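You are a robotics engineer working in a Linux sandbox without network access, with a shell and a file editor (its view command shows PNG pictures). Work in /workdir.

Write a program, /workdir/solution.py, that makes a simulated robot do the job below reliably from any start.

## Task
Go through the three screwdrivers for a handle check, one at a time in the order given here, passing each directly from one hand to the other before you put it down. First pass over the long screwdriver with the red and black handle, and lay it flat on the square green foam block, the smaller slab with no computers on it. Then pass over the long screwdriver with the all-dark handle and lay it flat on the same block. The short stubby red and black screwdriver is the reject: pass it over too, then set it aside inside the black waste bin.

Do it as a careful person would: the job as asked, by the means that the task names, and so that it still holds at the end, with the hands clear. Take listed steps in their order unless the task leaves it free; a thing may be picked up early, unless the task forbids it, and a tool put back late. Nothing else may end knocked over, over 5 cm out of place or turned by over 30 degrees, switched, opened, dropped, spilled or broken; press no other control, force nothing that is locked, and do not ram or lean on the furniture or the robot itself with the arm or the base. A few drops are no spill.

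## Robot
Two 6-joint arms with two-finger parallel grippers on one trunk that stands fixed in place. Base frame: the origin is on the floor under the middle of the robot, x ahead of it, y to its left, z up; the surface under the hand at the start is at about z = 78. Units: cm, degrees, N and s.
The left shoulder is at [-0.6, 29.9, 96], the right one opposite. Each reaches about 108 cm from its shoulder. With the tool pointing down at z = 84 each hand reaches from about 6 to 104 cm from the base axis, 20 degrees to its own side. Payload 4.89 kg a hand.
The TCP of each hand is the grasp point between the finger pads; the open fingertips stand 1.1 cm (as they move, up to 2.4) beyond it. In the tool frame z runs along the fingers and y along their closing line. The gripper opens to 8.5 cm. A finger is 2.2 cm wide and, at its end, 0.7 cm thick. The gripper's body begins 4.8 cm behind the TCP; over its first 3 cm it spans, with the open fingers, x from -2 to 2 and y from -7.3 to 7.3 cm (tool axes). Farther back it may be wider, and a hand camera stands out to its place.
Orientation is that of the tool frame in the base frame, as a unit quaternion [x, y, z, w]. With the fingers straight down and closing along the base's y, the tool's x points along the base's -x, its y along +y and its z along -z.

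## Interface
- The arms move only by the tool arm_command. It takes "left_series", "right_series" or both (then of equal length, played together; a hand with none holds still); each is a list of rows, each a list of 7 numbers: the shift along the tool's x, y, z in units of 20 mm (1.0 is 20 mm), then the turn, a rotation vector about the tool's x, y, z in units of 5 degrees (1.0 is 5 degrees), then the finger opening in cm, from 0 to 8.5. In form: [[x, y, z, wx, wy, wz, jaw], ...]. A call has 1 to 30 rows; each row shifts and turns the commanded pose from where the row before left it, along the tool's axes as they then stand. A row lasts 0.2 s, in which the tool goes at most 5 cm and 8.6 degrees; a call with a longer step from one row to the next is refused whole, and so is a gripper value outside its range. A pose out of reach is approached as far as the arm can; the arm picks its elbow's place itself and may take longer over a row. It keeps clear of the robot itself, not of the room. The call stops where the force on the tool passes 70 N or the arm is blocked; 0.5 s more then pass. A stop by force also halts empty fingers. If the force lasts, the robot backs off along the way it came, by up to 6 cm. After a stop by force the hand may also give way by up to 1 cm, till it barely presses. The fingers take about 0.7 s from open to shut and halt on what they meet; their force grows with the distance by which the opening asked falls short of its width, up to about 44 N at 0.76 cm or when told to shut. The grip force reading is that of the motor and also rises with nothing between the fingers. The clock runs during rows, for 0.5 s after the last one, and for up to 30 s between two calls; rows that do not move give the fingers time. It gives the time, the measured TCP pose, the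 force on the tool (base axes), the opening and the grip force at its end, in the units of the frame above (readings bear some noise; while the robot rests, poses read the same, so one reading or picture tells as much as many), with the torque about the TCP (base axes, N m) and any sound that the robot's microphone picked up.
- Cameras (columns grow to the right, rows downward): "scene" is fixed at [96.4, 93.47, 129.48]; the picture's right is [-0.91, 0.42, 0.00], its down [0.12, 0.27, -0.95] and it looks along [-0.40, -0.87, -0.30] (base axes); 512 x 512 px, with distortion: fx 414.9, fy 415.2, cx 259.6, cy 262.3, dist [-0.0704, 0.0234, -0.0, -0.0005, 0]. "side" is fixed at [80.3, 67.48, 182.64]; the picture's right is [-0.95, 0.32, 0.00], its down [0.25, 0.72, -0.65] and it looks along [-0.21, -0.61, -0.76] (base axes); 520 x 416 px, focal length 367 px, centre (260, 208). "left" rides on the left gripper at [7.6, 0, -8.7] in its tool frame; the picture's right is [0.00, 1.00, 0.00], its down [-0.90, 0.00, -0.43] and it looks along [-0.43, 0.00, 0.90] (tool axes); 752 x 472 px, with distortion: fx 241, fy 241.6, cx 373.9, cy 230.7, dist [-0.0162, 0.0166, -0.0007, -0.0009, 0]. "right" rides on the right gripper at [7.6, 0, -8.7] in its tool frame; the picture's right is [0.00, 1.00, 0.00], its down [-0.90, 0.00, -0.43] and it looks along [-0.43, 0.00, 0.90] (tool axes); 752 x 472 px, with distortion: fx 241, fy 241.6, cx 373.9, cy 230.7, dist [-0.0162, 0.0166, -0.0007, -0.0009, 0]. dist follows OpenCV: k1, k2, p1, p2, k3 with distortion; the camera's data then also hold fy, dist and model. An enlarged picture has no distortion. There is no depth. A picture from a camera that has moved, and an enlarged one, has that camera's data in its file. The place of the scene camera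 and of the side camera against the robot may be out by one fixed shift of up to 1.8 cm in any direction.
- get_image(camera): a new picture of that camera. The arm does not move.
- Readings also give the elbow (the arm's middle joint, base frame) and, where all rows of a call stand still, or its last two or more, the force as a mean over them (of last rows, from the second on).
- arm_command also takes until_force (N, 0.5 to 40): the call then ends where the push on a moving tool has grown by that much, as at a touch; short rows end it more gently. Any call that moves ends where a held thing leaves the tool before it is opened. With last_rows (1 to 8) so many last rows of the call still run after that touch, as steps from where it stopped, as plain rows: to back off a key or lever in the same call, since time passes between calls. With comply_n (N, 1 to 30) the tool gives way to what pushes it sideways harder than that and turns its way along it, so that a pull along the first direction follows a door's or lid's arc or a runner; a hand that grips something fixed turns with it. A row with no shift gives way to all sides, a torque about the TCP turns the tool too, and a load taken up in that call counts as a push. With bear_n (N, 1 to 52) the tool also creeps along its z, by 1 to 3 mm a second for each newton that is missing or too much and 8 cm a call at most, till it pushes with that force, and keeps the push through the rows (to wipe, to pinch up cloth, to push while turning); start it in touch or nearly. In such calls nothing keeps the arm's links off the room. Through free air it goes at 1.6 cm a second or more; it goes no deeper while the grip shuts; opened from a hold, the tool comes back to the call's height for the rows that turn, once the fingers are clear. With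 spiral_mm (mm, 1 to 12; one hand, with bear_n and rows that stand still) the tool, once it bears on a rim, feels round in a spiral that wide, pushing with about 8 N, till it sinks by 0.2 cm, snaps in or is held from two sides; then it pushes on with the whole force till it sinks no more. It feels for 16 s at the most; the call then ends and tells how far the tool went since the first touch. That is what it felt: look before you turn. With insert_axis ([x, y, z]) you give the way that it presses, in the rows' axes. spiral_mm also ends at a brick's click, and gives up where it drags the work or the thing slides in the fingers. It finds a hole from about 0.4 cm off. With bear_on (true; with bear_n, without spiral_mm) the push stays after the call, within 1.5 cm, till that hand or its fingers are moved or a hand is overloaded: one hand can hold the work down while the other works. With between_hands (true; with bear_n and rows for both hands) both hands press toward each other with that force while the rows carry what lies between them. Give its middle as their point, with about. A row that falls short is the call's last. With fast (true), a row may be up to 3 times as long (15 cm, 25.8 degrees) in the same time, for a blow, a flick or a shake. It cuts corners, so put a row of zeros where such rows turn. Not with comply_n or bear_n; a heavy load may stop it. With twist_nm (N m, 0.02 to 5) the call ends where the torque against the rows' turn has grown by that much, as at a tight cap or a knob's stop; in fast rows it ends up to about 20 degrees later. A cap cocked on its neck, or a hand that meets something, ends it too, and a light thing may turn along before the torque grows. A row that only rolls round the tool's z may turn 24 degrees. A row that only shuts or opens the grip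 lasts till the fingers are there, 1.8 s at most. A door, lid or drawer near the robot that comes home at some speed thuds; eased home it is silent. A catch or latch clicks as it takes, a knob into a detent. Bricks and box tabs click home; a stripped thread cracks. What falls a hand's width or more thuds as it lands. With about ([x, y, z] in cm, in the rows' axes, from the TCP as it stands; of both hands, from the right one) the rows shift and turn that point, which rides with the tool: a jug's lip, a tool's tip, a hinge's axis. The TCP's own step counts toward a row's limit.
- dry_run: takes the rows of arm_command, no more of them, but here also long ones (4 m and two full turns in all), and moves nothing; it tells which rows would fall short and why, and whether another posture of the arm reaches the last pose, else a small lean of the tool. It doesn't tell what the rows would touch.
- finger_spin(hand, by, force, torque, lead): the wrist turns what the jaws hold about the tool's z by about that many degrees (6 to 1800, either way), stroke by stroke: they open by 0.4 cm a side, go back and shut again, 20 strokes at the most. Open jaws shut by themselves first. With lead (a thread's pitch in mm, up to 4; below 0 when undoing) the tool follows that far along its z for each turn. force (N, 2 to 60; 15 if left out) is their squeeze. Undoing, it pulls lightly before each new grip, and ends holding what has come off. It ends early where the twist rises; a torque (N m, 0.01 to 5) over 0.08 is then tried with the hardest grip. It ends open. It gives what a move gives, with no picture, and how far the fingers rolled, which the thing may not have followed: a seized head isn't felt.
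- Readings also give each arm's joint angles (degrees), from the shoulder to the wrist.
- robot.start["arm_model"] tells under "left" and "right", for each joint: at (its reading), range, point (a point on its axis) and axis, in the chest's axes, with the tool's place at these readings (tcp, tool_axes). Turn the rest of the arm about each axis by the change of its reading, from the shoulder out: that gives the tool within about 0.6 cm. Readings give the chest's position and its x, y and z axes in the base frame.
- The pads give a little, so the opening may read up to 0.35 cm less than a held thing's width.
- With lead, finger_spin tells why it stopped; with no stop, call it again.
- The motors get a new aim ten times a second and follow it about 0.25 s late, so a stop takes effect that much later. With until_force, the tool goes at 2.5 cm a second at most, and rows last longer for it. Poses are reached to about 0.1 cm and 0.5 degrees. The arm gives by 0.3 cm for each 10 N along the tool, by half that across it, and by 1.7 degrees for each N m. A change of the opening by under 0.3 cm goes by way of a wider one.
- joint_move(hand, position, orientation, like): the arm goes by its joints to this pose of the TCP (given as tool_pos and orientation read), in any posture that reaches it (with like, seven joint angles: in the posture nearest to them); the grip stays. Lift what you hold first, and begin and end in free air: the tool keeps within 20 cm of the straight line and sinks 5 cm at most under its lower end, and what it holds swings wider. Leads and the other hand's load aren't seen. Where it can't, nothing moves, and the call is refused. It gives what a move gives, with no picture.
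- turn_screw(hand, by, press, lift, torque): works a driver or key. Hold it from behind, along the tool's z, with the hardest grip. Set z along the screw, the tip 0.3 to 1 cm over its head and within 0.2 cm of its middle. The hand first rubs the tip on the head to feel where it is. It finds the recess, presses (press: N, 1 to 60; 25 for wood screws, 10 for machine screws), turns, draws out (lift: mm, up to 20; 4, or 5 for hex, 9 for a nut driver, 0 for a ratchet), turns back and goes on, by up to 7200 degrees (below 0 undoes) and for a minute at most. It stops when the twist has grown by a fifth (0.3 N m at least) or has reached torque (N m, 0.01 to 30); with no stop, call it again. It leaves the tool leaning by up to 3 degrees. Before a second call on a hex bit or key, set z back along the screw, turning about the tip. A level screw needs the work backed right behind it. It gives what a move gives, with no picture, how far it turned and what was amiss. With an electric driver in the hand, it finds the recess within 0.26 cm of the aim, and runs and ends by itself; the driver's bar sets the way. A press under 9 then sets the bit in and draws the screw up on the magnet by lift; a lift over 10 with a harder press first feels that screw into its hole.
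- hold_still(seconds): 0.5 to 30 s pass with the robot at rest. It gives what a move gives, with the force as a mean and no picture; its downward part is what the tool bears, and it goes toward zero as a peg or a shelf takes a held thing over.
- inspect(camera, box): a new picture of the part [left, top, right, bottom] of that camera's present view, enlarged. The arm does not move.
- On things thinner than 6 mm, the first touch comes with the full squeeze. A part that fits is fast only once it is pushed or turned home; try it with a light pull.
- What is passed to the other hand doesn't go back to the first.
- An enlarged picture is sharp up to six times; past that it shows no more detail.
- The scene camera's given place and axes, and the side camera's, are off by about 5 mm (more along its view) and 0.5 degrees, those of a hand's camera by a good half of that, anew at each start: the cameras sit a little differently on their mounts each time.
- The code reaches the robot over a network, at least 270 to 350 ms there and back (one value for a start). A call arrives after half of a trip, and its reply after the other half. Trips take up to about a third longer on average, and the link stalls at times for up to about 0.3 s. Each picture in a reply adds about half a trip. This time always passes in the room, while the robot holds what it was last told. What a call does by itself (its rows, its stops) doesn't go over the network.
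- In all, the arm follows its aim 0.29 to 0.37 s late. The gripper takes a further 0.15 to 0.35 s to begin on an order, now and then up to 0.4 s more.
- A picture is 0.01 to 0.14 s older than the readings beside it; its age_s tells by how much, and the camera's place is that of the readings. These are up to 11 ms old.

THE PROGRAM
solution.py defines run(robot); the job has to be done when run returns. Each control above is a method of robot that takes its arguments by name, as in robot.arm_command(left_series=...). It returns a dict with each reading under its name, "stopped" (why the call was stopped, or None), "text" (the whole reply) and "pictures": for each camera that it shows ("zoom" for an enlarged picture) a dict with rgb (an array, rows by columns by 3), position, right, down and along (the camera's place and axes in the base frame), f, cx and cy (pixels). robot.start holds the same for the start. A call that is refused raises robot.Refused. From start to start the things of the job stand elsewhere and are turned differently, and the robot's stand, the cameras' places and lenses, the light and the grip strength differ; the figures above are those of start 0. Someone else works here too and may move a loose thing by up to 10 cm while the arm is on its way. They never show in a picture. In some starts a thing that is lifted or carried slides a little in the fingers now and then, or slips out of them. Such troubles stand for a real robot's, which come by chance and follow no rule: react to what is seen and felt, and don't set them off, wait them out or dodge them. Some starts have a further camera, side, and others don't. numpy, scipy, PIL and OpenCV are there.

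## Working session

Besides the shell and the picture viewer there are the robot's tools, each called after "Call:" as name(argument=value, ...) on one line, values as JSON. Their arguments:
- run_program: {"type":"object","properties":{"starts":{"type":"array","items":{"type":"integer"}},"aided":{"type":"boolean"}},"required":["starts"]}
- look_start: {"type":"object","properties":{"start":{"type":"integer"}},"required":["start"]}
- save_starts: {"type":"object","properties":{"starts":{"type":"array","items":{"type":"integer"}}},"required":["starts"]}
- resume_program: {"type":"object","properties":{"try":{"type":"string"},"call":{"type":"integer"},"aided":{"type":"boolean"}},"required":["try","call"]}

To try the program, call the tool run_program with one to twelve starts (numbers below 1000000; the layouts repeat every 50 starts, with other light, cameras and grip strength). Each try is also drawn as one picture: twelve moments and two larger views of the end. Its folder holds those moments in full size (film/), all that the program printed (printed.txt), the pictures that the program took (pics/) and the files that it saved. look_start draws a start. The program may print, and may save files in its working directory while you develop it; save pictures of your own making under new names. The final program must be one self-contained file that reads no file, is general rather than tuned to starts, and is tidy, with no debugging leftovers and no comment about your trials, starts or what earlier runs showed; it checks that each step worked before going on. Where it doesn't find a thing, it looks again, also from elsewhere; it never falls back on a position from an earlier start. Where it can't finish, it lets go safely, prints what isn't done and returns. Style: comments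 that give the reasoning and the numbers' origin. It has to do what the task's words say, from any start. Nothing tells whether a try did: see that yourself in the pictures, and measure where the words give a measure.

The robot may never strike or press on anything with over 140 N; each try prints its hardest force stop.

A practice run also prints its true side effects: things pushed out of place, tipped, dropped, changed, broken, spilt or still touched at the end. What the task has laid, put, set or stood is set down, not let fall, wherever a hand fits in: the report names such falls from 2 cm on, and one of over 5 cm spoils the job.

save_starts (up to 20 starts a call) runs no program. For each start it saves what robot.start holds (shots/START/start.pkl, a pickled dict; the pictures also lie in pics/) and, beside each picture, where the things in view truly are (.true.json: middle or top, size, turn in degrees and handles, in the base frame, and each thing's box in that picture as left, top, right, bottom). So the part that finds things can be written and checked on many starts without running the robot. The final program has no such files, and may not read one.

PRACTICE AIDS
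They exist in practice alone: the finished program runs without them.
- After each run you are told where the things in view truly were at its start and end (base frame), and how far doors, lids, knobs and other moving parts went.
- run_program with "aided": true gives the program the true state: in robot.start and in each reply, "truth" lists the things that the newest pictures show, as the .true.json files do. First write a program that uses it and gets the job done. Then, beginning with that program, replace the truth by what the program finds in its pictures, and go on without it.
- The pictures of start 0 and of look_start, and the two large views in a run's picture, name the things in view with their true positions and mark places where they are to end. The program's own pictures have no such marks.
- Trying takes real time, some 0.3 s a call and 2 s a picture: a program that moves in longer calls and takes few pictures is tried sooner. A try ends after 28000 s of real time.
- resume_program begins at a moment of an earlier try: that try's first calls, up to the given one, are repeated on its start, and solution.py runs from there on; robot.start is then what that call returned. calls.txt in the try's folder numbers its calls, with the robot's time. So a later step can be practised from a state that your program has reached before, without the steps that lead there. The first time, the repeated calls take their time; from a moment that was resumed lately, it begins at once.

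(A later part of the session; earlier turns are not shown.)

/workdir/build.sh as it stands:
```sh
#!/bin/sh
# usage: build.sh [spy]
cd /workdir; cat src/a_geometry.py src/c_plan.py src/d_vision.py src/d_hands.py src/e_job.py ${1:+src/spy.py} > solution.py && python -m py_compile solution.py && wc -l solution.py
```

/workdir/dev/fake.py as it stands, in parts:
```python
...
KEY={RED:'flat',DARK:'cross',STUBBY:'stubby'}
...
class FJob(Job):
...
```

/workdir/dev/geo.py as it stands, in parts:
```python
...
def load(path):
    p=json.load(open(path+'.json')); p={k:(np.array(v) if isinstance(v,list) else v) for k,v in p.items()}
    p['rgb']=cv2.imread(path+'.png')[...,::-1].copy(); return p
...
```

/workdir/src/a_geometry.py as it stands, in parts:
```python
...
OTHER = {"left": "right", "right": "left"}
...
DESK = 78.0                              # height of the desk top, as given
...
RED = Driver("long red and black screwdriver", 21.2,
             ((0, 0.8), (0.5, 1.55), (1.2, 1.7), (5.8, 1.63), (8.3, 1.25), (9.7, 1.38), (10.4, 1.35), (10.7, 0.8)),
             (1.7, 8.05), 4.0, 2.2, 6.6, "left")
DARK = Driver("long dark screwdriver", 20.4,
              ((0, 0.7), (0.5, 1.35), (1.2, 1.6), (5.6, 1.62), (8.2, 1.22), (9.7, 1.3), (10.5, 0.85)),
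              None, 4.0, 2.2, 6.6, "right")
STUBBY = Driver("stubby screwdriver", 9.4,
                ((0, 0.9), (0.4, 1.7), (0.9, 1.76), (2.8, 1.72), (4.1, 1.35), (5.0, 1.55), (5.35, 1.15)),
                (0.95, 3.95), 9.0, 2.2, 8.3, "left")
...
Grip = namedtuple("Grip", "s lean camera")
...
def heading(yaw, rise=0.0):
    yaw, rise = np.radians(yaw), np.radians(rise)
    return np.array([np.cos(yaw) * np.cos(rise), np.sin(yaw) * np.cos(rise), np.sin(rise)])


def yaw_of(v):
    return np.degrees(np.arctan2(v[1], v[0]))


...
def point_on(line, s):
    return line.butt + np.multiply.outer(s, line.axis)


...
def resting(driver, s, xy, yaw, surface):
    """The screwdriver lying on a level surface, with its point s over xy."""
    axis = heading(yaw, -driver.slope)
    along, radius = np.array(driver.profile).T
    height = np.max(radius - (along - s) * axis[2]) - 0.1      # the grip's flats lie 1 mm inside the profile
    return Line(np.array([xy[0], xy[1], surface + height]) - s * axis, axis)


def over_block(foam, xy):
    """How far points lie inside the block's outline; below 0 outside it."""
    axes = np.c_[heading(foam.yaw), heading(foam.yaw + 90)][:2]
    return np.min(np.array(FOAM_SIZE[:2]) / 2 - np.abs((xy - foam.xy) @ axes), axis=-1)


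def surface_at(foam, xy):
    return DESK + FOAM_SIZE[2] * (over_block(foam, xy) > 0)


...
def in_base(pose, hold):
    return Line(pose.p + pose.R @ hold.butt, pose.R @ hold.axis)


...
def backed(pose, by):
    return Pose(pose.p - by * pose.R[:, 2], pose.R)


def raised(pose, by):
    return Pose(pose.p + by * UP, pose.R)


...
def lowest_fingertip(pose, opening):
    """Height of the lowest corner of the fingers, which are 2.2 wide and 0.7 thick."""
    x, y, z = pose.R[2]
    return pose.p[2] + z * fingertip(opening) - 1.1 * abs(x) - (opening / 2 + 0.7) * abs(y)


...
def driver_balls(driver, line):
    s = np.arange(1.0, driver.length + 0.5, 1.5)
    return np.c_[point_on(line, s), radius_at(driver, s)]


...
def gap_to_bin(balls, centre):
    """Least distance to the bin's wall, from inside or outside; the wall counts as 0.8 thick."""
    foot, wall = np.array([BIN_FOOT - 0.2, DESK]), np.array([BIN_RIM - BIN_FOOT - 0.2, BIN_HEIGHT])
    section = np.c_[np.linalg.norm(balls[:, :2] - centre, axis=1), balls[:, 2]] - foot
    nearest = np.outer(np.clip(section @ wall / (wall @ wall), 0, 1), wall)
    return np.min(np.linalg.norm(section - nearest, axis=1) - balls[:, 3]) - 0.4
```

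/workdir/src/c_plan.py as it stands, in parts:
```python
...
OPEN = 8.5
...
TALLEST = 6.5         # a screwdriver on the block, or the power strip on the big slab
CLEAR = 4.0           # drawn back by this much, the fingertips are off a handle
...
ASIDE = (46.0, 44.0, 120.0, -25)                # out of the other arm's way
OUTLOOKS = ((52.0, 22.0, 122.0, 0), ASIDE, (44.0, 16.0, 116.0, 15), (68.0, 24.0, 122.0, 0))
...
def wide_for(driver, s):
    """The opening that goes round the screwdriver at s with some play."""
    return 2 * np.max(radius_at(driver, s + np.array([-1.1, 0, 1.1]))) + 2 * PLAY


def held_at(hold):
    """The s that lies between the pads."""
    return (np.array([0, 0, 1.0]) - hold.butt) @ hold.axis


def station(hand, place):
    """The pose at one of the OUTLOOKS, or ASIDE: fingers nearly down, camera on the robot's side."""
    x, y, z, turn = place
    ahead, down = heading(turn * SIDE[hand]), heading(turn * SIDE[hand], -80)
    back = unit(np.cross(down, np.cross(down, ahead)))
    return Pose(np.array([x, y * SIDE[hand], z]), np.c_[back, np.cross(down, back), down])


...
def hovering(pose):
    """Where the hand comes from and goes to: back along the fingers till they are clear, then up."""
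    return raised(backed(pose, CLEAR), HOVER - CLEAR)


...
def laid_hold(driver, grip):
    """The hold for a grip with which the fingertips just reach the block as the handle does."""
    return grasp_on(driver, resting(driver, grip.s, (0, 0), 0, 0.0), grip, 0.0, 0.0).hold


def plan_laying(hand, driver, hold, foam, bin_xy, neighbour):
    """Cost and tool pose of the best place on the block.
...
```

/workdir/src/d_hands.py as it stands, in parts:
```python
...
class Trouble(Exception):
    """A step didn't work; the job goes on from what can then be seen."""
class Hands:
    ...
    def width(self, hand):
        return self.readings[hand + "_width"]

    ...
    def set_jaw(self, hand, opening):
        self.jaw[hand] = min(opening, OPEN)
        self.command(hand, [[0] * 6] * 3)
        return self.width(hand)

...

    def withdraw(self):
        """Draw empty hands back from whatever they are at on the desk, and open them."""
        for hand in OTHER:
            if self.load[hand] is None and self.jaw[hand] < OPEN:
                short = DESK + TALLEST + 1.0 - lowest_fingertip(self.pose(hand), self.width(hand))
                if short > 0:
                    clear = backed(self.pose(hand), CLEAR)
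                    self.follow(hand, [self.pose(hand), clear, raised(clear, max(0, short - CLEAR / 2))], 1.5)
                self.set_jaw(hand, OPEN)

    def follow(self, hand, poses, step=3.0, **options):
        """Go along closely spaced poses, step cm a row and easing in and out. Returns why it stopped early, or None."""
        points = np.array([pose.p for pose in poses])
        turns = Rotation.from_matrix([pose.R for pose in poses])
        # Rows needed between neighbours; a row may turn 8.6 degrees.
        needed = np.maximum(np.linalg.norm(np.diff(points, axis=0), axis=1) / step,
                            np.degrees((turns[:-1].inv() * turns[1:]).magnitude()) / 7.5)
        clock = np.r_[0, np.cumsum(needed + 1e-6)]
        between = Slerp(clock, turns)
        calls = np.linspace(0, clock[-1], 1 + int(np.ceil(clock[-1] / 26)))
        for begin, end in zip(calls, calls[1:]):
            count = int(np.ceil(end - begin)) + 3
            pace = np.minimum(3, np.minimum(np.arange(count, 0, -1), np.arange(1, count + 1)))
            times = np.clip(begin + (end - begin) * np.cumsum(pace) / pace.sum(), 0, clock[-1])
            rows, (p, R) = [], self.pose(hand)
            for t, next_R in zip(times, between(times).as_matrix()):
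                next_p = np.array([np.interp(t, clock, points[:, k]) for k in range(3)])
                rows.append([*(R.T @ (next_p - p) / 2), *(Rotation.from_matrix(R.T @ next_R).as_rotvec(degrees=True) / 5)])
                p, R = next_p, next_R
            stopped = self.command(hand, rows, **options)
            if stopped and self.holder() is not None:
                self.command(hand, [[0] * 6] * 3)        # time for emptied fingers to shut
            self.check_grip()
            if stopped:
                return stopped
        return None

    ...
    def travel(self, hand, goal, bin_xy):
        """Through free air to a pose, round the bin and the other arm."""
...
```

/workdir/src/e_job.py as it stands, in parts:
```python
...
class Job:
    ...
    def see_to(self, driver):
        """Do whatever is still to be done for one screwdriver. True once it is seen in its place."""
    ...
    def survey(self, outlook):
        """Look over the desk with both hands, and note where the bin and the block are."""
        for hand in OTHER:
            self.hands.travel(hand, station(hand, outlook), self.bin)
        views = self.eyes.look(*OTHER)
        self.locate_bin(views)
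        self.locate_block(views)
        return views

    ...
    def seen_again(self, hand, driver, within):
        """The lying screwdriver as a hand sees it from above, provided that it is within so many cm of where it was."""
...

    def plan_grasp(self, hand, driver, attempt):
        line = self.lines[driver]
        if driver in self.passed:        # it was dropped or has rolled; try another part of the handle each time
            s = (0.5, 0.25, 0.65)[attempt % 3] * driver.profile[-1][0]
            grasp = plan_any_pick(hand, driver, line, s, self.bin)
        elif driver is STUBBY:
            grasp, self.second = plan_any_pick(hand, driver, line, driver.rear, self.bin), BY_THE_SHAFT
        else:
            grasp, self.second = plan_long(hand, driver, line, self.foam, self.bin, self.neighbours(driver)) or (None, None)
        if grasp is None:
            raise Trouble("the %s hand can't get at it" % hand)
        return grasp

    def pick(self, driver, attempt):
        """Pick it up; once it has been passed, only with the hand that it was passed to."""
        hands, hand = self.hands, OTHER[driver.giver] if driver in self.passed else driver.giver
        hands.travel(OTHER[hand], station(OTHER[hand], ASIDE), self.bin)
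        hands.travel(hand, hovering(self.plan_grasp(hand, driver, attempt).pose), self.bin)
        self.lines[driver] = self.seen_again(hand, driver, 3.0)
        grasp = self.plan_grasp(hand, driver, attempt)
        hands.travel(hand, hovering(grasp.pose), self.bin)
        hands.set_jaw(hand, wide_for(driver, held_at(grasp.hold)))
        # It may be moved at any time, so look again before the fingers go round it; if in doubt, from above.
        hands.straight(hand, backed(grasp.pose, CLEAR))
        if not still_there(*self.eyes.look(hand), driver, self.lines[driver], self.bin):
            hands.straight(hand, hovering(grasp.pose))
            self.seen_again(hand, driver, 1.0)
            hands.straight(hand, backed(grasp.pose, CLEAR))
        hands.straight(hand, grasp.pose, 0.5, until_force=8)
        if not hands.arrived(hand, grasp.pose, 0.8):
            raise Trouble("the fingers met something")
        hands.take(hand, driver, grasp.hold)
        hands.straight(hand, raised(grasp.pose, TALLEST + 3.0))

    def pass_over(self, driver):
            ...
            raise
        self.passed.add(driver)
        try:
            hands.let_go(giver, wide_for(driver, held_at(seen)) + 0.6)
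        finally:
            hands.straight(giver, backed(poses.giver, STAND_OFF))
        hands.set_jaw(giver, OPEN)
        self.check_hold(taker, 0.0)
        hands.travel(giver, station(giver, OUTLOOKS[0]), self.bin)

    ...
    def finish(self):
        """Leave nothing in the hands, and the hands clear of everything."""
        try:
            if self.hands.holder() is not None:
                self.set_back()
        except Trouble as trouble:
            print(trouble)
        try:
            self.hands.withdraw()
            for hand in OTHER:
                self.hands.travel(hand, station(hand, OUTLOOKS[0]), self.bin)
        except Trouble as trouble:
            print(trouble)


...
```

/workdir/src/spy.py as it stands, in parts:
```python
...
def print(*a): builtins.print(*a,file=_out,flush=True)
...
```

```bash
cd /workdir && python - <<'E'
s=open('src/d_hands.py').read()
a=s.index('    def withdraw('); b=s.index('    def follow(')
s=s[:a]+'''    def withdraw(self):
        """Draw empty hands back from whatever they are at on the desk."""
        for hand in OTHER:
            now = self.pose(hand)
            short = DESK + TALLEST + 1.0 - lowest_fingertip(now, self.width(hand))
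            if self.load[hand] is None and short > 0:
                clear = backed(now, CLEAR)
                self.follow(hand, [now, clear, raised(clear, max(0, short - CLEAR / 2))], 1.5)

    def park(self, hand, place, bin_xy):
        """Go to a station; there, empty fingers open, out of the camera's way."""
        self.travel(hand, station(hand, place), bin_xy)
        if self.load[hand] is None and self.jaw[hand] < OPEN:
            self.set_jaw(hand, OPEN)

'''+s[b:]
open('src/d_hands.py','w').write(s)
s=open('src/e_job.py').read()
s=s.replace("self.hands.travel(hand, station(hand, outlook), self.bin)","self.hands.park(hand, outlook, self.bin)")
s=s.replace("hands.travel(OTHER[hand], station(OTHER[hand], ASIDE), self.bin)","hands.park(OTHER[hand], ASIDE, self.bin)")
s=s.replace("hands.travel(giver, station(giver, OUTLOOKS[0]), self.bin)","hands.park(giver, OUTLOOKS[0], self.bin)")
s=s.replace("self.hands.travel(hand, station(hand, OUTLOOKS[0]), self.bin)","self.hands.park(hand, OUTLOOKS[0], self.bin)")
a=s.index("        hands.travel(hand, hovering(self.plan_grasp("); b=s.index("        # It may be moved at any time")
s=s[:a]+'''        self.go_over(hand, driver, attempt)
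        self.lines[driver] = self.seen_again(hand, driver, 3.0)
        grasp = self.go_over(hand, driver, attempt)
'''+s[b:]
s=s.replace("    def plan_grasp(self, hand, driver, attempt):\n","    def go_over(self, hand, driver, attempt):\n        \"\"\"Choose a grasp, and bring the hand over it with the fingers just wide enough.\"\"\"\n")
s=s.replace('''            raise Trouble("the %s hand can't get at it" % hand)
        return grasp''','''            raise Trouble("the %s hand can't get at it" % hand)
        self.hands.set_jaw(hand, wide_for(driver, held_at(grasp.hold)))
        self.hands.travel(hand, hovering(grasp.pose), self.bin)
        return grasp''')
open('src/e_job.py','w').write(s)
E
./build.sh; cd dev; cat > fake2.py <<'E'
"""Dry runs with a screwdriver moved by up to 10 cm, or dropped along its way."""
from fake import *
import io,contextlib
rng=np.random.default_rng(int(sys.argv[1])); N=int(sys.argv[2]); bad=0
for it in range(N):
    n=int(rng.integers(40)); j=FJob(n); d=[RED,DARK,DARK,STUBBY][rng.integers(4)]; mode=['moved','dropped'][rng.integers(2)] if len(sys.argv)<4 else sys.argv[3]
    j.bin,j.foam=j.true_bin,j.true_foam
    if d is not RED:
        pose=plan_laying('right',RED,laid_hold(RED,Grip(6.6,24,1)),j.foam,j.bin,None)[1]; j.lines[RED]=j.T[RED]=in_base(pose,laid_hold(RED,Grip(6.6,24,1))); j.laid.add(RED)
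    while True:
        if mode=='moved': xy=point_on(j.T[d],d.length/2)[:2]+heading(rng.uniform(0,360))[:2]*rng.uniform(5,10); yaw=yaw_of(j.T[d].axis)+rng.normal()*8; s=d.length/2
        else:
            t=rng.uniform(); xy=(1-t)*np.array([58,6+rng.normal()*6])+t*(j.foam.xy if d is not STUBBY else j.bin)+rng.normal(size=2)*4; yaw=rng.uniform(0,360); s=4
        line=resting(d,s,xy,yaw,surface_at(j.foam,xy)); B=driver_balls(d,line)
        if gap_to_bin(B,j.bin)>(2 if mode=='moved' else 0) and np.linalg.norm(xy-j.bin)>10 and B[:,0].min()>38 and (mode!='moved' or over_block(j.foam,B[:,:2]).max()<-1): break
    j.T[d]=line
    if mode=='dropped': j.passed.add(d)
    f=io.StringIO()
    with contextlib.redirect_stdout(f): ok=j.see_to(d)
    low=min(p[4] for p in j.fake.path)
    if not ok or f.getvalue() or low<0.7 or getattr(j,'fall',0)>1.5: print(n,KEY[d],mode,ok,'butt',line.butt[:2],'yaw %.0f'%yaw,'bin',j.bin,'gap %.1f'%gap_to_bin(B,j.bin),'low %.1f'%low,'fall %.1f'%getattr(j,'fall',0),f.getvalue().split('\n')[0].split(':')[-1],flush=True)
print('done',N)
E
timeout 560 python fake2.py 0 55 > /tmp/f0 2>&1 & timeout 560 python fake2.py 1 55 > /tmp/f1 2>&1; wait; cat /tmp/f0 /tmp/f1
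```

```text
1481 solution.py
10 stubby dropped True butt [ 65.8 -20. ] yaw 309 bin [ 81.4 -41.4] gap 7.9 low 0.5 fall 1.0 
5 stubby dropped True butt [ 61.7 -10.5] yaw 264 bin [ 73.5 -31. ] gap 7.5 low 0.3 fall 2.0 
35 stubby dropped True butt [ 73.3 -19.1] yaw 149 bin [ 87.  -32.5] gap 8.4 low 0.3 fall 2.0 
19 stubby dropped True butt [60.9  9.2] yaw 296 bin [ 79.7 -22.1] gap 17.9 low 0.3 fall 2.0 
36 cross moved True butt [ 62.9 -24.6] yaw -86 bin [ 78.8 -29. ] gap 4.1 low 0.3 fall 0.0 
21 stubby dropped True butt [ 69.1 -13.7] yaw 70 bin [ 82.3 -22.6] gap 4.4 low 0.4 fall 2.0 
39 stubby dropped True butt [ 68.1 -15.6] yaw 147 bin [ 81.9 -28.5] gap 8.0 low 0.1 fall 2.0 
1 cross dropped False butt [78.2  2.5] yaw 233 bin [ 80.9 -35.9] gap 16.6 low 15.6 fall 0.0  no place on the block is within reach
done 55
33 stubby dropped True butt [57.   9.4] yaw 308 bin [ 75.7 -29.3] gap 24.6 low 0.3 fall 2.0 
26 stubby dropped True butt [ 70.1 -13.4] yaw 259 bin [ 81.6 -43.5] gap 15.3 low 0.3 fall 2.0 
26 stubby dropped True butt [58.5  3.1] yaw 114 bin [ 81.6 -43.5] gap 41.1 low 0.3 fall 2.0 
1 cross dropped False butt [65.4  4. ] yaw 38 bin [ 80.9 -35.9] gap 31.5 low 23.1 fall 0.0  no place on the block is within reach
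32 stubby dropped True butt [60.1  2.1] yaw 275 bin [ 79.2 -26.5] gap 17.1 low 0.3 fall 2.0 
35 stubby dropped True butt [63.4 -4.8] yaw 305 bin [ 87.  -32.5] gap 17.8 low 0.3 fall 2.0 
33 stubby dropped True butt [ 67.  -15.2] yaw 72 bin [ 75.7 -29.3] gap 5.5 low -0.1 fall 1.0 
1 stubby dropped True butt [69.9 -9. ] yaw 181 bin [ 80.9 -35.9] gap 17.6 low 0.3 fall 2.0 
22 stubby dropped True butt [ 57.3 -11.3] yaw 48 bin [ 77.3 -29.9] gap 15.6 low 0.3 fall 2.0 
25 flat dropped False butt [67.8  2.1] yaw 33 bin [ 83.1 -30.8] gap 24.8 low 5.8 fall 0.0  no place on the block is within reach
1 cross dropped False butt [62.5  3.2] yaw 232 bin [ 80.9 -35.9] gap 28.2 low 22.4 fall 0.0  no place on the block is within reach
27 stubby dropped True butt [ 71.9 -12.4] yaw 100 bin [ 86.9 -38.8] gap 19.3 low 0.3 fall 2.0 
done 55
```

```bash
cd /workdir; ls; ls src dev runs | head -100; wc -l src/*.py solution.py; cat build.sh
```

```text
__pycache__
build.sh
dev
pics
runs
shots
solution.py
src
start0
dev:
data.py
events.sh
fake.py
fake2.py
geo.py
m.png
m2.png
mf.py
mont.py
show.py
summ.py
t_along.py
t_bin.py
t_cand.py
t_cls.py
t_col.py
t_foam.py
t_held.py
t_hover.py
t_inbin.py
t_kin.py
t_plan.py
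t_prof.py
t_route.py
t_start.py
t_still.py
t_survey.py
t_trace.py
t_x.py
t_zoom.py
truth.py
vis.py

runs:
003_start0
004_start0
005_start0
006_start0
006_start3
007_start0
007_start1
007_start2
007_start3
007_start4
007_start5
008_start10
008_start11
008_start12
008_start13
008_start14
008_start15
008_start23
008_start33
008_start6
008_start7
008_start8
008_start9
009_start16
009_start17
009_start18
009_start19
009_start2
009_start6
010_start20
010_start21
010_start22
010_start24
010_start25
010_start26
010_start27
010_start28
010_start29
010_start30
010_start31
010_start32

src:
a_geometry.py
aided_job.py
c_plan.py
d_hands.py
d_vision.py
e_job.py
exp1.py
old_c_plan.txt
spy.py
   237 src/a_geometry.py
    93 src/aided_job.py
   368 src/c_plan.py
   140 src/d_hands.py
   390 src/d_vision.py
   346 src/e_job.py
    80 src/exp1.py
    71 src/spy.py
  1481 solution.py
  3206 total
#!/bin/sh
# usage: build.sh [spy]
cd /workdir; cat src/a_geometry.py src/c_plan.py src/d_vision.py src/d_hands.py src/e_job.py ${1:+src/spy.py} > solution.py && python -m py_compile solution.py && wc -l solution.py
```

```bash
cd /workdir; cat src/a_geometry.py; cat src/c_plan.py
```

```text
import functools
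import itertools
from collections import namedtuple

import cv2
import numpy as np
from scipy.optimize import least_squares
from scipy.spatial.transform import Rotation, Slerp

UP = np.array([0.0, 0.0, 1.0])
OTHER = {"left": "right", "right": "left"}
SIDE = {"left": 1.0, "right": -1.0}      # sign of y on that hand's side

# ---------------------------------------------------------------------------
# The things of the job. Lengths are in cm, angles in degrees throughout.
# ---------------------------------------------------------------------------

DESK = 78.0                              # height of the desk top, as given
FOAM_SIZE = (17.5, 14.7, 2.5)            # measured in rectified pictures
BIN_FOOT, BIN_RIM, BIN_HEIGHT = 9.6, 12.0, 27.0   # outer radii and height, likewise

# A screwdriver is a solid of revolution; s runs along its axis from the butt.
#   profile: (s, radius) of the handle
#   grip:    the dark stretch of s between a red butt and a red collar, if it has them
#   slope:   how far the tip hangs when it lies on a level surface
#   rear, front: the s at which the two hands hold it in the pass
Driver = namedtuple("Driver", "name length profile grip slope rear front giver")

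RED = Driver("long red and black screwdriver", 21.2,
             ((0, 0.8), (0.5, 1.55), (1.2, 1.7), (5.8, 1.63), (8.3, 1.25), (9.7, 1.38), (10.4, 1.35), (10.7, 0.8)),
             (1.7, 8.05), 4.0, 2.2, 6.6, "left")
DARK = Driver("long dark screwdriver", 20.4,
              ((0, 0.7), (0.5, 1.35), (1.2, 1.6), (5.6, 1.62), (8.2, 1.22), (9.7, 1.3), (10.5, 0.85)),
              None, 4.0, 2.2, 6.6, "right")
STUBBY = Driver("stubby screwdriver", 9.4,
                ((0, 0.9), (0.4, 1.7), (0.9, 1.76), (2.8, 1.72), (4.1, 1.35), (5.0, 1.55), (5.35, 1.15)),
                (0.95, 3.95), 9.0, 2.2, 8.3, "left")
SHAFT_RADIUS = 0.3

Pose = namedtuple("Pose", "p R")         # TCP, and the tool's axes as columns
Line = namedtuple("Line", "butt axis")   # a screwdriver, in the base frame or (a hold) in the tool's
Foam = namedtuple("Foam", "xy yaw")      # the block's middle, and the heading of its longer side
# How a hand takes a screwdriver: at s, leaning towards the tip by lean (below 0:
# towards the butt), with its camera on the tip's side (1) or the butt's (-1).
Grip = namedtuple("Grip", "s lean camera")


def unit(v):
    return np.asarray(v, float) / np.linalg.norm(v)


def turned(v, axis, angle):
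    """v turned about the unit vector axis (Rodrigues' formula)."""
    c, s = np.cos(np.radians(angle)), np.sin(np.radians(angle))
    return v * c + np.cross(axis, v) * s + axis * (axis @ v) * (1 - c)


def heading(yaw, rise=0.0):
    yaw, rise = np.radians(yaw), np.radians(rise)
    return np.array([np.cos(yaw) * np.cos(rise), np.sin(yaw) * np.cos(rise), np.sin(rise)])


def yaw_of(v):
    return np.degrees(np.arctan2(v[1], v[0]))


def angle_between(a, b):
    return np.degrees(np.arccos(np.clip(a @ b, -1, 1)))


def point_on(line, s):
    return line.butt + np.multiply.outer(s, line.axis)


def radius_at(driver, s):
    return np.interp(s, *zip(*driver.profile), right=SHAFT_RADIUS)


def resting(driver, s, xy, yaw, surface):
    """The screwdriver lying on a level surface, with its point s over xy."""
    axis = heading(yaw, -driver.slope)
    along, radius = np.array(driver.profile).T
    height = np.max(radius - (along - s) * axis[2]) - 0.1      # the grip's flats lie 1 mm inside the profile
    return Line(np.array([xy[0], xy[1], surface + height]) - s * axis, axis)


def over_block(foam, xy):
    """How far points lie inside the block's outline; below 0 outside it."""
    axes = np.c_[heading(foam.yaw), heading(foam.yaw + 90)][:2]
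    return np.min(np.array(FOAM_SIZE[:2]) / 2 - np.abs((xy - foam.xy) @ axes), axis=-1)


def surface_at(foam, xy):
    return DESK + FOAM_SIZE[2] * (over_block(foam, xy) > 0)


def lies_on(foam, driver, line):
    """Whether the block bears it on both sides of its centre of mass, which is in the handle."""
    return bool(np.all(over_block(foam, point_on(line, np.array([0.2, 0.6]) * driver.length)[:, :2]) > 0))


def may_lean(foam, driver, line):
    """Whether it is partly over the block's edge, and so may not lie level."""
    inside = over_block(foam, point_on(line, np.linspace(0, driver.length, 15))[:, :2])
    return np.max(inside) > -0.5 and not lies_on(foam, driver, line)


def hold_of(grip, depth):
    """The screwdriver in the tool frame, with the point grip.s lying depth beyond the TCP."""
    axis = np.array([grip.camera * np.cos(np.radians(grip.lean)), 0.0, -np.sin(np.radians(grip.lean))])
    return Line(np.array([0.0, 0.0, depth]) - grip.s * axis, axis)


def in_base(pose, hold):
    return Line(pose.p + pose.R @ hold.butt, pose.R @ hold.axis)


def in_tool(pose, line):
    return Line(pose.R.T @ (line.butt - pose.p), pose.R.T @ line.axis)


def between_pads(hold):
    """A hold brought into the plane between the pads, as shutting them does."""
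    return Line(hold.butt * [1, 0, 1], unit(hold.axis * [1, 0, 1]))


def tool_pose(hold, line, roll):
    """The tool pose that brings a hold onto a line: from above, rolled about the line by roll."""
    y = turned(unit(np.cross(line.axis, UP)), line.axis, roll) * np.sign(hold.axis[0])
    closing = np.array([0.0, 1.0, 0.0])
    R = np.c_[line.axis, y, np.cross(line.axis, y)] @ np.array([hold.axis, closing, np.cross(hold.axis, closing)])
    return Pose(line.butt - R @ hold.butt, R)


def backed(pose, by):
    return Pose(pose.p - by * pose.R[:, 2], pose.R)


def raised(pose, by):
    return Pose(pose.p + by * UP, pose.R)


# ---------------------------------------------------------------------------
# The arms: posture and bulk. The controller doesn't keep the links off the
# room, and the wrist is level with the bin's rim when the fingers are at the
# desk, so every pose and path is checked against this model first.
# ---------------------------------------------------------------------------

# From robot.start["arm_model"], for the left arm; the right is its mirror image.
SHOULDER = np.array([6.0, 42.0, 96.0])
UPPER_ARM, FOREARM, WRIST_ASIDE, WRIST_AHEAD, TOOL_LENGTH = 42.5, 39.2, 13.4, 10.0, 24.2
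LINK_RADIUS = 4.2                        # measured 3.8 to 4.0 in a picture from the other hand

Posture = namedtuple("Posture", "elbow wrist1 wrist2 wrist3 slack spin")


def posture(hand, pose):
    """Where the joints stand for a tool pose, elbow up, or None if that is out of reach.

    slack is the reach in hand (cm); spin is the last joint's angle.
    """
    mirror = np.array([1.0, SIDE[hand], 1.0])
    x, z = pose.R[:, 0] * mirror, pose.R[:, 2] * mirror
    wrist3 = pose.p * mirror - TOOL_LENGTH * z
    out = wrist3 - SHOULDER
    span = np.hypot(out[0], out[1])
    if span < 25:                        # folded up against its own shoulder
        return None
    ahead = heading(yaw_of(out) + np.degrees(np.arcsin(WRIST_ASIDE / span)))
    aside = np.cross(UP, ahead)
    if abs(z @ aside) > 0.9:             # within 25 degrees of the wrist's singular line
        return None
    bend = unit(np.cross(z, aside))
    wrist2 = wrist3 - WRIST_AHEAD * bend
    wrist1 = wrist2 + WRIST_ASIDE * aside
    reach = np.linalg.norm(wrist1 - SHOULDER)
    slack = UPPER_ARM + FOREARM - reach
    if slack < -2 or reach < 20:
        return None
    lift = np.degrees(np.arccos(min(1, (UPPER_ARM ** 2 + reach ** 2 - FOREARM ** 2) / (2 * UPPER_ARM * reach))))
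    elbow = SHOULDER + UPPER_ARM * turned((wrist1 - SHOULDER) / reach, aside, -lift)
    spin = np.degrees(np.arctan2(np.cross(bend, x) @ z, -bend @ x))
    return Posture(elbow * mirror, wrist1 * mirror, wrist2 * mirror, wrist3 * mirror, slack, spin)


def fingertip(opening):
    """How far the tips stand beyond the TCP: 2.4 shut, 1.1 open, on the arc of a 5.7 cm link."""
    return 2.42 - 5.7 + np.sqrt(5.7 ** 2 - (opening / 2 - 0.57) ** 2)


def lowest_fingertip(pose, opening):
    """Height of the lowest corner of the fingers, which are 2.2 wide and 0.7 thick."""
    x, y, z = pose.R[2]
    return pose.p[2] + z * fingertip(opening) - 1.1 * abs(x) - (opening / 2 + 0.7) * abs(y)


def hand_balls(opening):
    """The hand as balls (x, y, z, radius) in the tool frame; the first four are the finger pads."""
    half = opening / 2
    balls = [(0, k * (half + 0.4), fingertip(opening) - back, 1.2) for k in (-1, 1) for back in (1.0, 2.8)]
    balls += [(0, k * (half + 1.6), -3.6, 2.1) for k in (-1, 1)]           # finger links
    balls += [(0, k * 5.0, -7.2, 2.3) for k in (-1, 1)]                    # knuckles
    balls += [(8.3, 0, -9.8, 2.2), (5.3, 0, -11.5, 1.2), (-3.8, 0, -10, 2.8)]   # camera, its stalk, plug
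    balls += [(0, 0, -8, 3.3)] + [(0, 0, z, LINK_RADIUS) for z in np.arange(-12.5, -28, -2.5)]
    return np.array(balls, float)


def arm_balls(hand, pose, opening):
    """Hand, wrist and forearm as balls in the base frame, or None if the pose is out of reach."""
    joints = posture(hand, pose)
    if joints is None or abs(joints.spin) > 173:       # the last joint ends at 175
        return None
    balls = hand_balls(opening)
    balls[:, :3] = pose.p + balls[:, :3] @ pose.R.T
    # The housings stand about 2 cm out past their joints.
    links = [np.linspace(joints.wrist3, joints.wrist2 + 0.15 * (joints.wrist2 - joints.wrist3), 6),
             np.linspace(joints.wrist2, joints.wrist1 + 0.15 * (joints.wrist1 - joints.wrist2), 7),
             np.linspace(joints.wrist1, joints.elbow, 12)]
    centres = np.vstack(links)
    return np.vstack([balls, np.c_[centres, np.full(len(centres), LINK_RADIUS)]])


def driver_balls(driver, line):
    s = np.arange(1.0, driver.length + 0.5, 1.5)
    return np.c_[point_on(line, s), radius_at(driver, s)]


def gap_between(a, b):
    return np.min(np.linalg.norm(a[:, None, :3] - b[None, :, :3], axis=2) - a[:, None, 3] - b[None, :, 3])


def gap_to_bin(balls, centre):
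    """Least distance to the bin's wall, from inside or outside; the wall counts as 0.8 thick."""
    foot, wall = np.array([BIN_FOOT - 0.2, DESK]), np.array([BIN_RIM - BIN_FOOT - 0.2, BIN_HEIGHT])
    section = np.c_[np.linalg.norm(balls[:, :2] - centre, axis=1), balls[:, 2]] - foot
    nearest = np.outer(np.clip(section @ wall / (wall @ wall), 0, 1), wall)
    return np.min(np.linalg.norm(section - nearest, axis=1) - balls[:, 3]) - 0.4


# ---------------------------------------------------------------------------
# Planning: of many candidate poses, take the cheapest that is in reach and clear.
# ---------------------------------------------------------------------------

OPEN = 8.5
PLAY = 0.9            # room on each side between an opened finger and the handle
AMPLE = 4.0           # a gap this wide needs no more care
LEAST_GAP = 0.8       # with the padding in the balls, this covers the error in the bin's place
LEAST_SLACK = 0.8     # of reach; the arm's model is good to about 0.6
CLUTTER = 3.0         # chargers and plugs near the screwdrivers are about this tall
TALLEST = 6.5         # a screwdriver on the block, or the power strip on the big slab
CLEAR = 4.0           # drawn back by this much, the fingertips are off a handle
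HOVER = 13.0          # from here the camera sees a whole screwdriver
OVER_FOAM = 7.0
STAND_OFF = 9.0       # the taking hand waits this far back
LEANS = (12, 20, 28, 36, 44)
TWIST = 110.0         # the stubby is too short for two hands in line: they meet at this angle round it
BY_THE_SHAFT = Grip(STUBBY.front, 55.0, -1)     # held so, the stubby hangs well below the fingers
# (x, y, z, turn) for the left hand, mirrored for the right; all well above the bin's rim.
ASIDE = (46.0, 44.0, 120.0, -25)                # out of the other arm's way
OUTLOOKS = ((52.0, 22.0, 122.0, 0), ASIDE, (44.0, 16.0, 116.0, 15), (68.0, 24.0, 122.0, 0))

Grasp = namedtuple("Grasp", "pose hold")
Pass = namedtuple("Pass", "giver taker")


def wide_for(driver, s):
    """The opening that goes round the screwdriver at s with some play."""
    return 2 * np.max(radius_at(driver, s + np.array([-1.1, 0, 1.1]))) + 2 * PLAY


def held_at(hold):
    """The s that lies between the pads."""
    return (np.array([0, 0, 1.0]) - hold.butt) @ hold.axis


def station(hand, place):
    """The pose at one of the OUTLOOKS, or ASIDE: fingers nearly down, camera on the robot's side."""
    x, y, z, turn = place
    ahead, down = heading(turn * SIDE[hand]), heading(turn * SIDE[hand], -80)
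    back = unit(np.cross(down, np.cross(down, ahead)))
    return Pose(np.array([x, y * SIDE[hand], z]), np.c_[back, np.cross(down, back), down])


def way_between(hand, start, goal):
    """Poses 1 cm or 2 degrees apart on the straight way, or None if the arm can't follow it.

    The hand swings about the vertical, so that what it holds stays level, and
    the way round that doesn't take the last joint past its end.
    """
    change = Rotation.from_matrix(goal.R @ start.R.T)
    _, _, z, w = change.as_quat()
    least = (2 * np.degrees(np.arctan2(z, w)) + 180) % 360 - 180
    for swing in (least, least - np.copysign(360, least)):
        tip = (Rotation.from_rotvec(-swing * UP, degrees=True) * change).as_rotvec(degrees=True)
        steps = 1 + int(max(np.linalg.norm(goal.p - start.p), np.linalg.norm(tip) / 2, abs(swing) / 2))
        t = np.linspace(0, 1, steps + 1)[:, None]
        turns = Rotation.from_rotvec(t * swing * UP, degrees=True) * Rotation.from_rotvec(t * tip, degrees=True)
        poses = [Pose(p, R) for p, R in zip(start.p + t * (goal.p - start.p), turns.as_matrix() @ start.R)]
        joints = [posture(hand, pose) for pose in poses[::3] + [goal]]
        if (all(joints) and np.max(np.abs(np.diff([j.spin for j in joints]))) < 90
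                and min(j.slack for j in joints) > min(LEAST_SLACK, joints[0].slack) - 0.2):
            return poses
    return None


def gap_at(hand, pose, opening, bin_xy, load=None, other=None):
    """Least gap from the arm and its load (driver, hold) to the bin, the desk's clutter and the other arm."""
    balls = arm_balls(hand, pose, opening)
    if balls is None:
        return -np.inf
    gap = np.min(balls[6:, 2] - balls[6:, 3]) - DESK - CLUTTER + AMPLE / 2
    if load is not None:
        balls = np.vstack([balls, driver_balls(load[0], in_base(pose, load[1]))])
    if bin_xy is not None:
        gap = min(gap, gap_to_bin(balls, bin_xy))
    if other is not None:
        gap = min(gap, gap_between(balls, other))
    return gap


def cost_of(hand, poses, opening, bin_xy, load=None):
    """What speaks against a run of poses: narrow gaps, a stretched arm, the last joint near its end."""
    gap = np.inf
    for pose in poses:
        gap = min(gap, gap_at(hand, pose, opening, bin_xy, load))
        if gap < LEAST_GAP:
            return np.inf
    joints = [posture(hand, pose) for pose in poses]
    slack, spin = min(j.slack for j in joints), max(abs(j.spin) for j in joints)
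    if slack < LEAST_SLACK or spin > 168:
        return np.inf
    return max(0, AMPLE - gap) ** 2 + 0.5 * max(0, 3 - slack) ** 2 + 0.1 * max(0, spin - 150)


def cheapest(options):
    """options: (cost known beforehand, function that gives the further cost and the plan)."""
    best, plan = np.inf, None
    for cost, work_out in sorted(options, key=lambda option: option[0]):
        if cost >= best:
            break
        more, candidate = work_out()
        if cost + more < best:
            best, plan = cost + more, candidate
    return best, plan


def plan_route(hand, start, goal, opening, bin_xy, load, other):
    """Legs from start to goal: straight if that is clear, else by way of points as little higher and nearer as will do.

    A low way over the desk keeps a fall short, should the load slip.
    """
    def gap(pose):
        lowest = lowest_fingertip(pose, opening)
        if load is not None:
            balls = driver_balls(load[0], in_base(pose, load[1]))
            lowest = min(lowest, np.min(balls[:, 2] - balls[:, 3]))
        return min(gap_at(hand, pose, opening, bin_xy, load, other), lowest - DESK - TALLEST + AMPLE / 2)

    def via(pose, height, pull):
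        home = SHOULDER * [1, SIDE[hand], 1] - pose.p
        return Pose(pose.p + pull * heading(yaw_of(home)) + max(0, height - pose.p[2]) * UP, pose.R)

    def routes():
        yield []
        yield [Pose(goal.p, start.R)]
        yield [Pose(start.p, goal.R)]
        for rise, pull in sorted(itertools.product((0, 6, 12, 20, 28, 36), (0, 6, 12)),
                                 key=lambda detour: detour[0] + 2.5 * detour[1])[1:]:
            height = min(min(start.p[2], goal.p[2]) + rise, 126.0)
            first, last = via(start, height, pull), via(goal, height, pull)
            yield from ([first], [last], [first, last], [first, Pose(last.p, first.R)])

    if gap_at(hand, goal, opening, bin_xy, load) < 0:
        return None
    wanted = min(AMPLE - 1, gap(start), gap(goal)) - 0.3
    best, widest = None, min(LEAST_GAP, wanted) - 0.1
    for route in routes():
        route = [start, *route, goal]
        legs = [way_between(hand, a, b) for a, b in zip(route, route[1:])]
        if any(leg is None for leg in legs):
            continue
        poses = [pose for leg in legs for pose in leg]
        if all(gap(pose) > widest for pose in poses[::11]):
            least = min(gap(pose) for pose in poses[::2])
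            if least > widest:
                best, widest = legs, least
            if least >= wanted:
                break
    return best


def hovering(pose):
    """Where the hand comes from and goes to: back along the fingers till they are clear, then up."""
    return raised(backed(pose, CLEAR), HOVER - CLEAR)


def grasp_on(driver, line, grip, roll, spare):
    """The grasp of a lying screwdriver, as deep as leaves the fingertips spare above what it lies on."""
    pose = tool_pose(hold_of(grip, 0.0), line, roll)
    surface = point_on(line, grip.s)[2] - point_on(resting(driver, grip.s, (0, 0), 0, 0.0), grip.s)[2]
    openings = (wide_for(driver, grip.s), 2 * radius_at(driver, grip.s))
    short = surface + spare - min(lowest_fingertip(pose, opening) for opening in openings)
    depth = max(0.9, short / -pose.R[2, 2])
    return Grasp(backed(pose, depth), hold_of(grip, depth))


def plan_pick(hand, driver, line, grip, bin_xy):
    """Cost and grasp for one grip: square from above, or rolled about the axis if only that makes room."""
    def work_out(roll):
        grasp = grasp_on(driver, line, grip, roll, 0.25)
        poses = [grasp.pose, backed(grasp.pose, CLEAR), hovering(grasp.pose)]
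        return cost_of(hand, poses, wide_for(driver, grip.s), bin_xy), grasp

    return cheapest([((roll / 3) ** 2, functools.partial(work_out, roll))
                     for roll in (0, -4, 4, -8, 8, -12, 12, -17, 17)])


def grips_at(driver, s, leans):
    """Grips at s with their costs; the leans are from upright, for a screwdriver that lies on the level."""
    return {Grip(s, lean - driver.slope, camera): (lean / 25) ** 2 for lean in leans for camera in (1, -1)}


def pass_poses(giver, first, second, twist, point, turn):
    """Both hands' poses round a point: they form an upright V, each leaning to its own side.

    twist is the angle between them about the screwdriver; turn swings the V about the vertical.
    """
    line = Line(-held_at(second) * heading(0), heading(0))
    poses = [tool_pose(first, line, 0.0), tool_pose(second, line, twist)]
    z_giver, z_taker = (pose.R[:, 2] for pose in poses)
    down, apart, aside = unit(z_giver + z_taker), unit(z_taker - z_giver), heading(90 * SIDE[giver] + turn)
    R = np.c_[-UP, aside, np.cross(-UP, aside)] @ np.array([down, apart, np.cross(down, apart)])
    return Pass(*(Pose(point + R @ pose.p, R @ pose.R) for pose in poses))


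@functools.lru_cache(maxsize=None)
def hands_fit(first, second, twist):
    """Whether two grips leave room between the hands; the plugs and cameras come closest."""
    hands = []
    for pose in pass_poses("left", hold_of(first, 1.3), hold_of(second, 1.3), twist, np.zeros(3), 0):
        hands.append(hand_balls(5.0)[4:])
        hands[-1][:, :3] = pose.p + hands[-1][:, :3] @ pose.R.T
    return gap_between(*hands) > 2.0


def plan_pass(giver, driver, first, second, line, foam, bin_xy):
    """Where to pass: low, beside the block and no nearer the desk's edge than it lay, so that a slip does no harm."""
    taker = OTHER[giver]
    near_x = np.clip(point_on(line, driver.rear)[0], 56.0, 62.0)

    def work_out(ahead, y, height, turn, twist):
        poses = pass_poses(giver, first, second, twist, np.array([near_x + ahead, y, DESK + height]), turn)
        load = driver_balls(driver, in_base(poses.giver, first))
        if np.min(load[:, 2] - load[:, 3]) < DESK + TALLEST + 1.5:
            return np.inf, None
        cost = (cost_of(giver, [poses.giver, backed(poses.giver, STAND_OFF)], OPEN, bin_xy, (driver, first))
                + cost_of(taker, [poses.taker, backed(poses.taker, STAND_OFF)], OPEN, bin_xy))
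        if np.isfinite(cost) and gap_between(arm_balls(giver, poses.giver, 3.5)[-30:],
                                             arm_balls(taker, poses.taker, 5.5)[-30:]) < 2.0:
            cost = np.inf
        return cost, poses

    twists = (TWIST, -TWIST) if driver is STUBBY else (0,)
    return cheapest([((ahead / 8) ** 2 + ((y - 6) / 14) ** 2 + (height - 11) / 5 + (turn / 30) ** 2
                      + 0.2 * max(0, 6 + over_block(foam, np.array([near_x + ahead, y]))),
                      functools.partial(work_out, ahead, y, height, turn, twist))
                     for ahead in (0, -5, 5) for y in (6, -2, 14, 22) for height in (11, 13, 17, 23, 32)
                     for turn in (0, -15, 15, -30, 30, -45, 45) for twist in twists])[1]


def foam_lines(driver, foam):
    """Places on the block as (cost, line): 3.4 to either side of its middle, best along its long side.

    The screwdrivers are longer than the block; they are shifted 1 cm towards
    the tip so that the handle, which bears the weight, is well on it.
    """
    for turn, across in itertools.product(range(0, 360, 15), (-3.4, 3.4)):
        axis = heading(foam.yaw + turn)
        xy = foam.xy + (axis + across * np.cross(UP, axis))[:2]
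        askew = min(turn % 90, -turn % 90)
        cost = 1.5 * np.sin(np.radians(turn)) ** 2 + askew / 10
        yield cost, resting(driver, driver.length / 2, xy, foam.yaw + turn, DESK + FOAM_SIZE[2])


def laying_cost(hand, driver, hold, line, bin_xy):
    pose = tool_pose(hold, line, 0.0)
    poses = [pose, raised(pose, OVER_FOAM), backed(pose, CLEAR)]
    return cost_of(hand, poses, wide_for(driver, held_at(hold)), bin_xy, (driver, hold)), pose


def laid_hold(driver, grip):
    """The hold for a grip with which the fingertips just reach the block as the handle does."""
    return grasp_on(driver, resting(driver, grip.s, (0, 0), 0, 0.0), grip, 0.0, 0.0).hold


def plan_laying(hand, driver, hold, foam, bin_xy, neighbour):
    """Cost and tool pose of the best place on the block.

    neighbour: balls of the screwdriver that lies there already. If there is
    none, the other hand must be able to reach the place that is left.
    """
    def place_left(line):
        across = unit(np.cross(UP, line.axis))[:2]
        middle = point_on(line, driver.length / 2)[:2]
        xy = middle - 2 * across * ((middle - foam.xy) @ across)
        follower = laid_hold(DARK, Grip(DARK.front, 26.0, 1))
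        return min(20.0, *(laying_cost(OTHER[DARK.giver], DARK, follower, resting(
            DARK, DARK.length / 2, xy - (turn > 0) * 2 * line.axis[:2], yaw_of(line.axis) + turn,
            DESK + FOAM_SIZE[2]), bin_xy)[0] for turn in (0, 180)))

    def work_out(line):
        cost, pose = laying_cost(hand, driver, hold, line, bin_xy)
        if neighbour is None and np.isfinite(cost):
            cost += place_left(line)
        return cost, pose

    options = []
    for cost, line in foam_lines(driver, foam):
        if neighbour is not None:
            # The opened fingers need PLAY and their own 0.7 beside the handle.
            room = gap_between(driver_balls(driver, line), neighbour)
            if room < PLAY + 0.7 + 0.3:
                continue
            cost += 2 * max(0, 2.8 - room)
        options.append((cost, functools.partial(work_out, line)))
    return cheapest(options)


def plan_long(giver, driver, line, foam, bin_xy, neighbour):
    """The giver's grasp and the taker's grip for a long screwdriver.

    Its handle has flats, and it is to lie on the same one as before. So both
    hands come from above it, one behind the other and leaning apart, and it is
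    never rolled. The giver takes the rear if it can: that leaves the taker
    the rest of the handle, should it slide.
    """
    taker = OTHER[giver]
    rear = grips_at(driver, driver.rear, [-lean for lean in LEANS])
    front = grips_at(driver, driver.front, LEANS)
    pick = functools.lru_cache(None)(lambda grip: plan_pick(giver, driver, line, grip, bin_xy))
    lay = functools.lru_cache(None)(lambda grip: plan_laying(taker, driver, laid_hold(driver, grip), foam, bin_xy,
                                                             neighbour)[0])

    def work_out(first, second):
        cost, grasp = pick(first)
        return (cost + lay(second) if grasp else np.inf), (grasp, second)

    options = []
    for a, b in itertools.product(rear, front):
        if hands_fit(a, b, 0):
            options += [(rear[a] + front[b], functools.partial(work_out, a, b)),
                        (rear[a] + front[b] + 3, functools.partial(work_out, b, a))]
    return cheapest(options)[1]


def plan_any_pick(hand, driver, line, s, bin_xy):
    """A grasp at s when no other hand needs room beside it."""
    grips = grips_at(driver, s, (0, -10, 10, -20, 20, -30, 30))
    return cheapest([(4 * cost + (grip.camera < 0), functools.partial(plan_pick, hand, driver, line, grip, bin_xy))
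                     for grip, cost in grips.items()])[1]


BIN_FLOOR = DESK + 0.4


def plan_binning(hand, driver, hold, bin_xy):
    """Poses from over the rim down to where the stubby meets the bin's floor, or as near as the wrist allows.

    The hand's widest part, from plug to camera, is kept centred in the bin.
    Tilting the fingers back towards the robot lifts the wrist off the rim at
    the bottom; tilting them outwards gains reach at the top.
    """
    opening = wide_for(driver, held_at(hold))
    out = yaw_of(np.append(bin_xy, 0) - SHOULDER * [1, SIDE[hand], 1])
    over_rim = BIN_HEIGHT + 3.0

    def pose_at(height, tilt, spin):
        z = heading(out + 180, tilt - 90)
        x = turned(unit(np.cross(z, np.cross(z, heading(out)))), z, spin)
        R = np.c_[x, np.cross(z, x), z]
        centred = [2.0, 0.0, np.interp(height, (8, 22), (-10, 0))]
        pose = Pose(np.append(bin_xy, 0.0) - R @ centred, R)
        balls = driver_balls(driver, in_base(pose, hold))
        lowest = min(np.min(balls[:, 2] - balls[:, 3]), lowest_fingertip(pose, opening))
        return raised(pose, BIN_FLOOR + height - lowest)

    def work_out(low_tilt, top_tilt, spin, short):
        poses = [pose_at(height, np.interp(height, (4, over_rim), (low_tilt, top_tilt)), spin)
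                 for height in np.linspace(over_rim, short, 9)]
        return cost_of(hand, poses[::-1], opening, bin_xy, (driver, hold)), poses

    return cheapest([(4 * short + (low / 20) ** 2 + (top / 20) ** 2, lambda a=(low, top, spin, short): work_out(*a))
                     for low in (0, 6, 12, 18) for top in (0, -12, -24) for spin in range(-160, 161, 20)
                     for short in (0, 1, 2, 3, 4, 5)])[1]


def plan_setting_back(hand, driver, hold, line, bin_xy):
    """A pose that brings a hold down where the screwdriver lay before, as nearly level as the hand allows."""
    def work_out(turn, rise):
        axis = heading(yaw_of(line.axis) + turn, rise)
        pose = tool_pose(hold, Line(point_on(line, driver.rear) - driver.rear * axis, axis), 0.0)
        return cost_of(hand, [pose, raised(pose, HOVER)], OPEN, bin_xy, (driver, hold)), pose

    return cheapest([(abs(turn) / 30 + abs(rise) / 10, functools.partial(work_out, turn, rise))
                     for turn in range(-180, 180, 30) for rise in (-driver.slope, 15, 30, 45)])[1]
```

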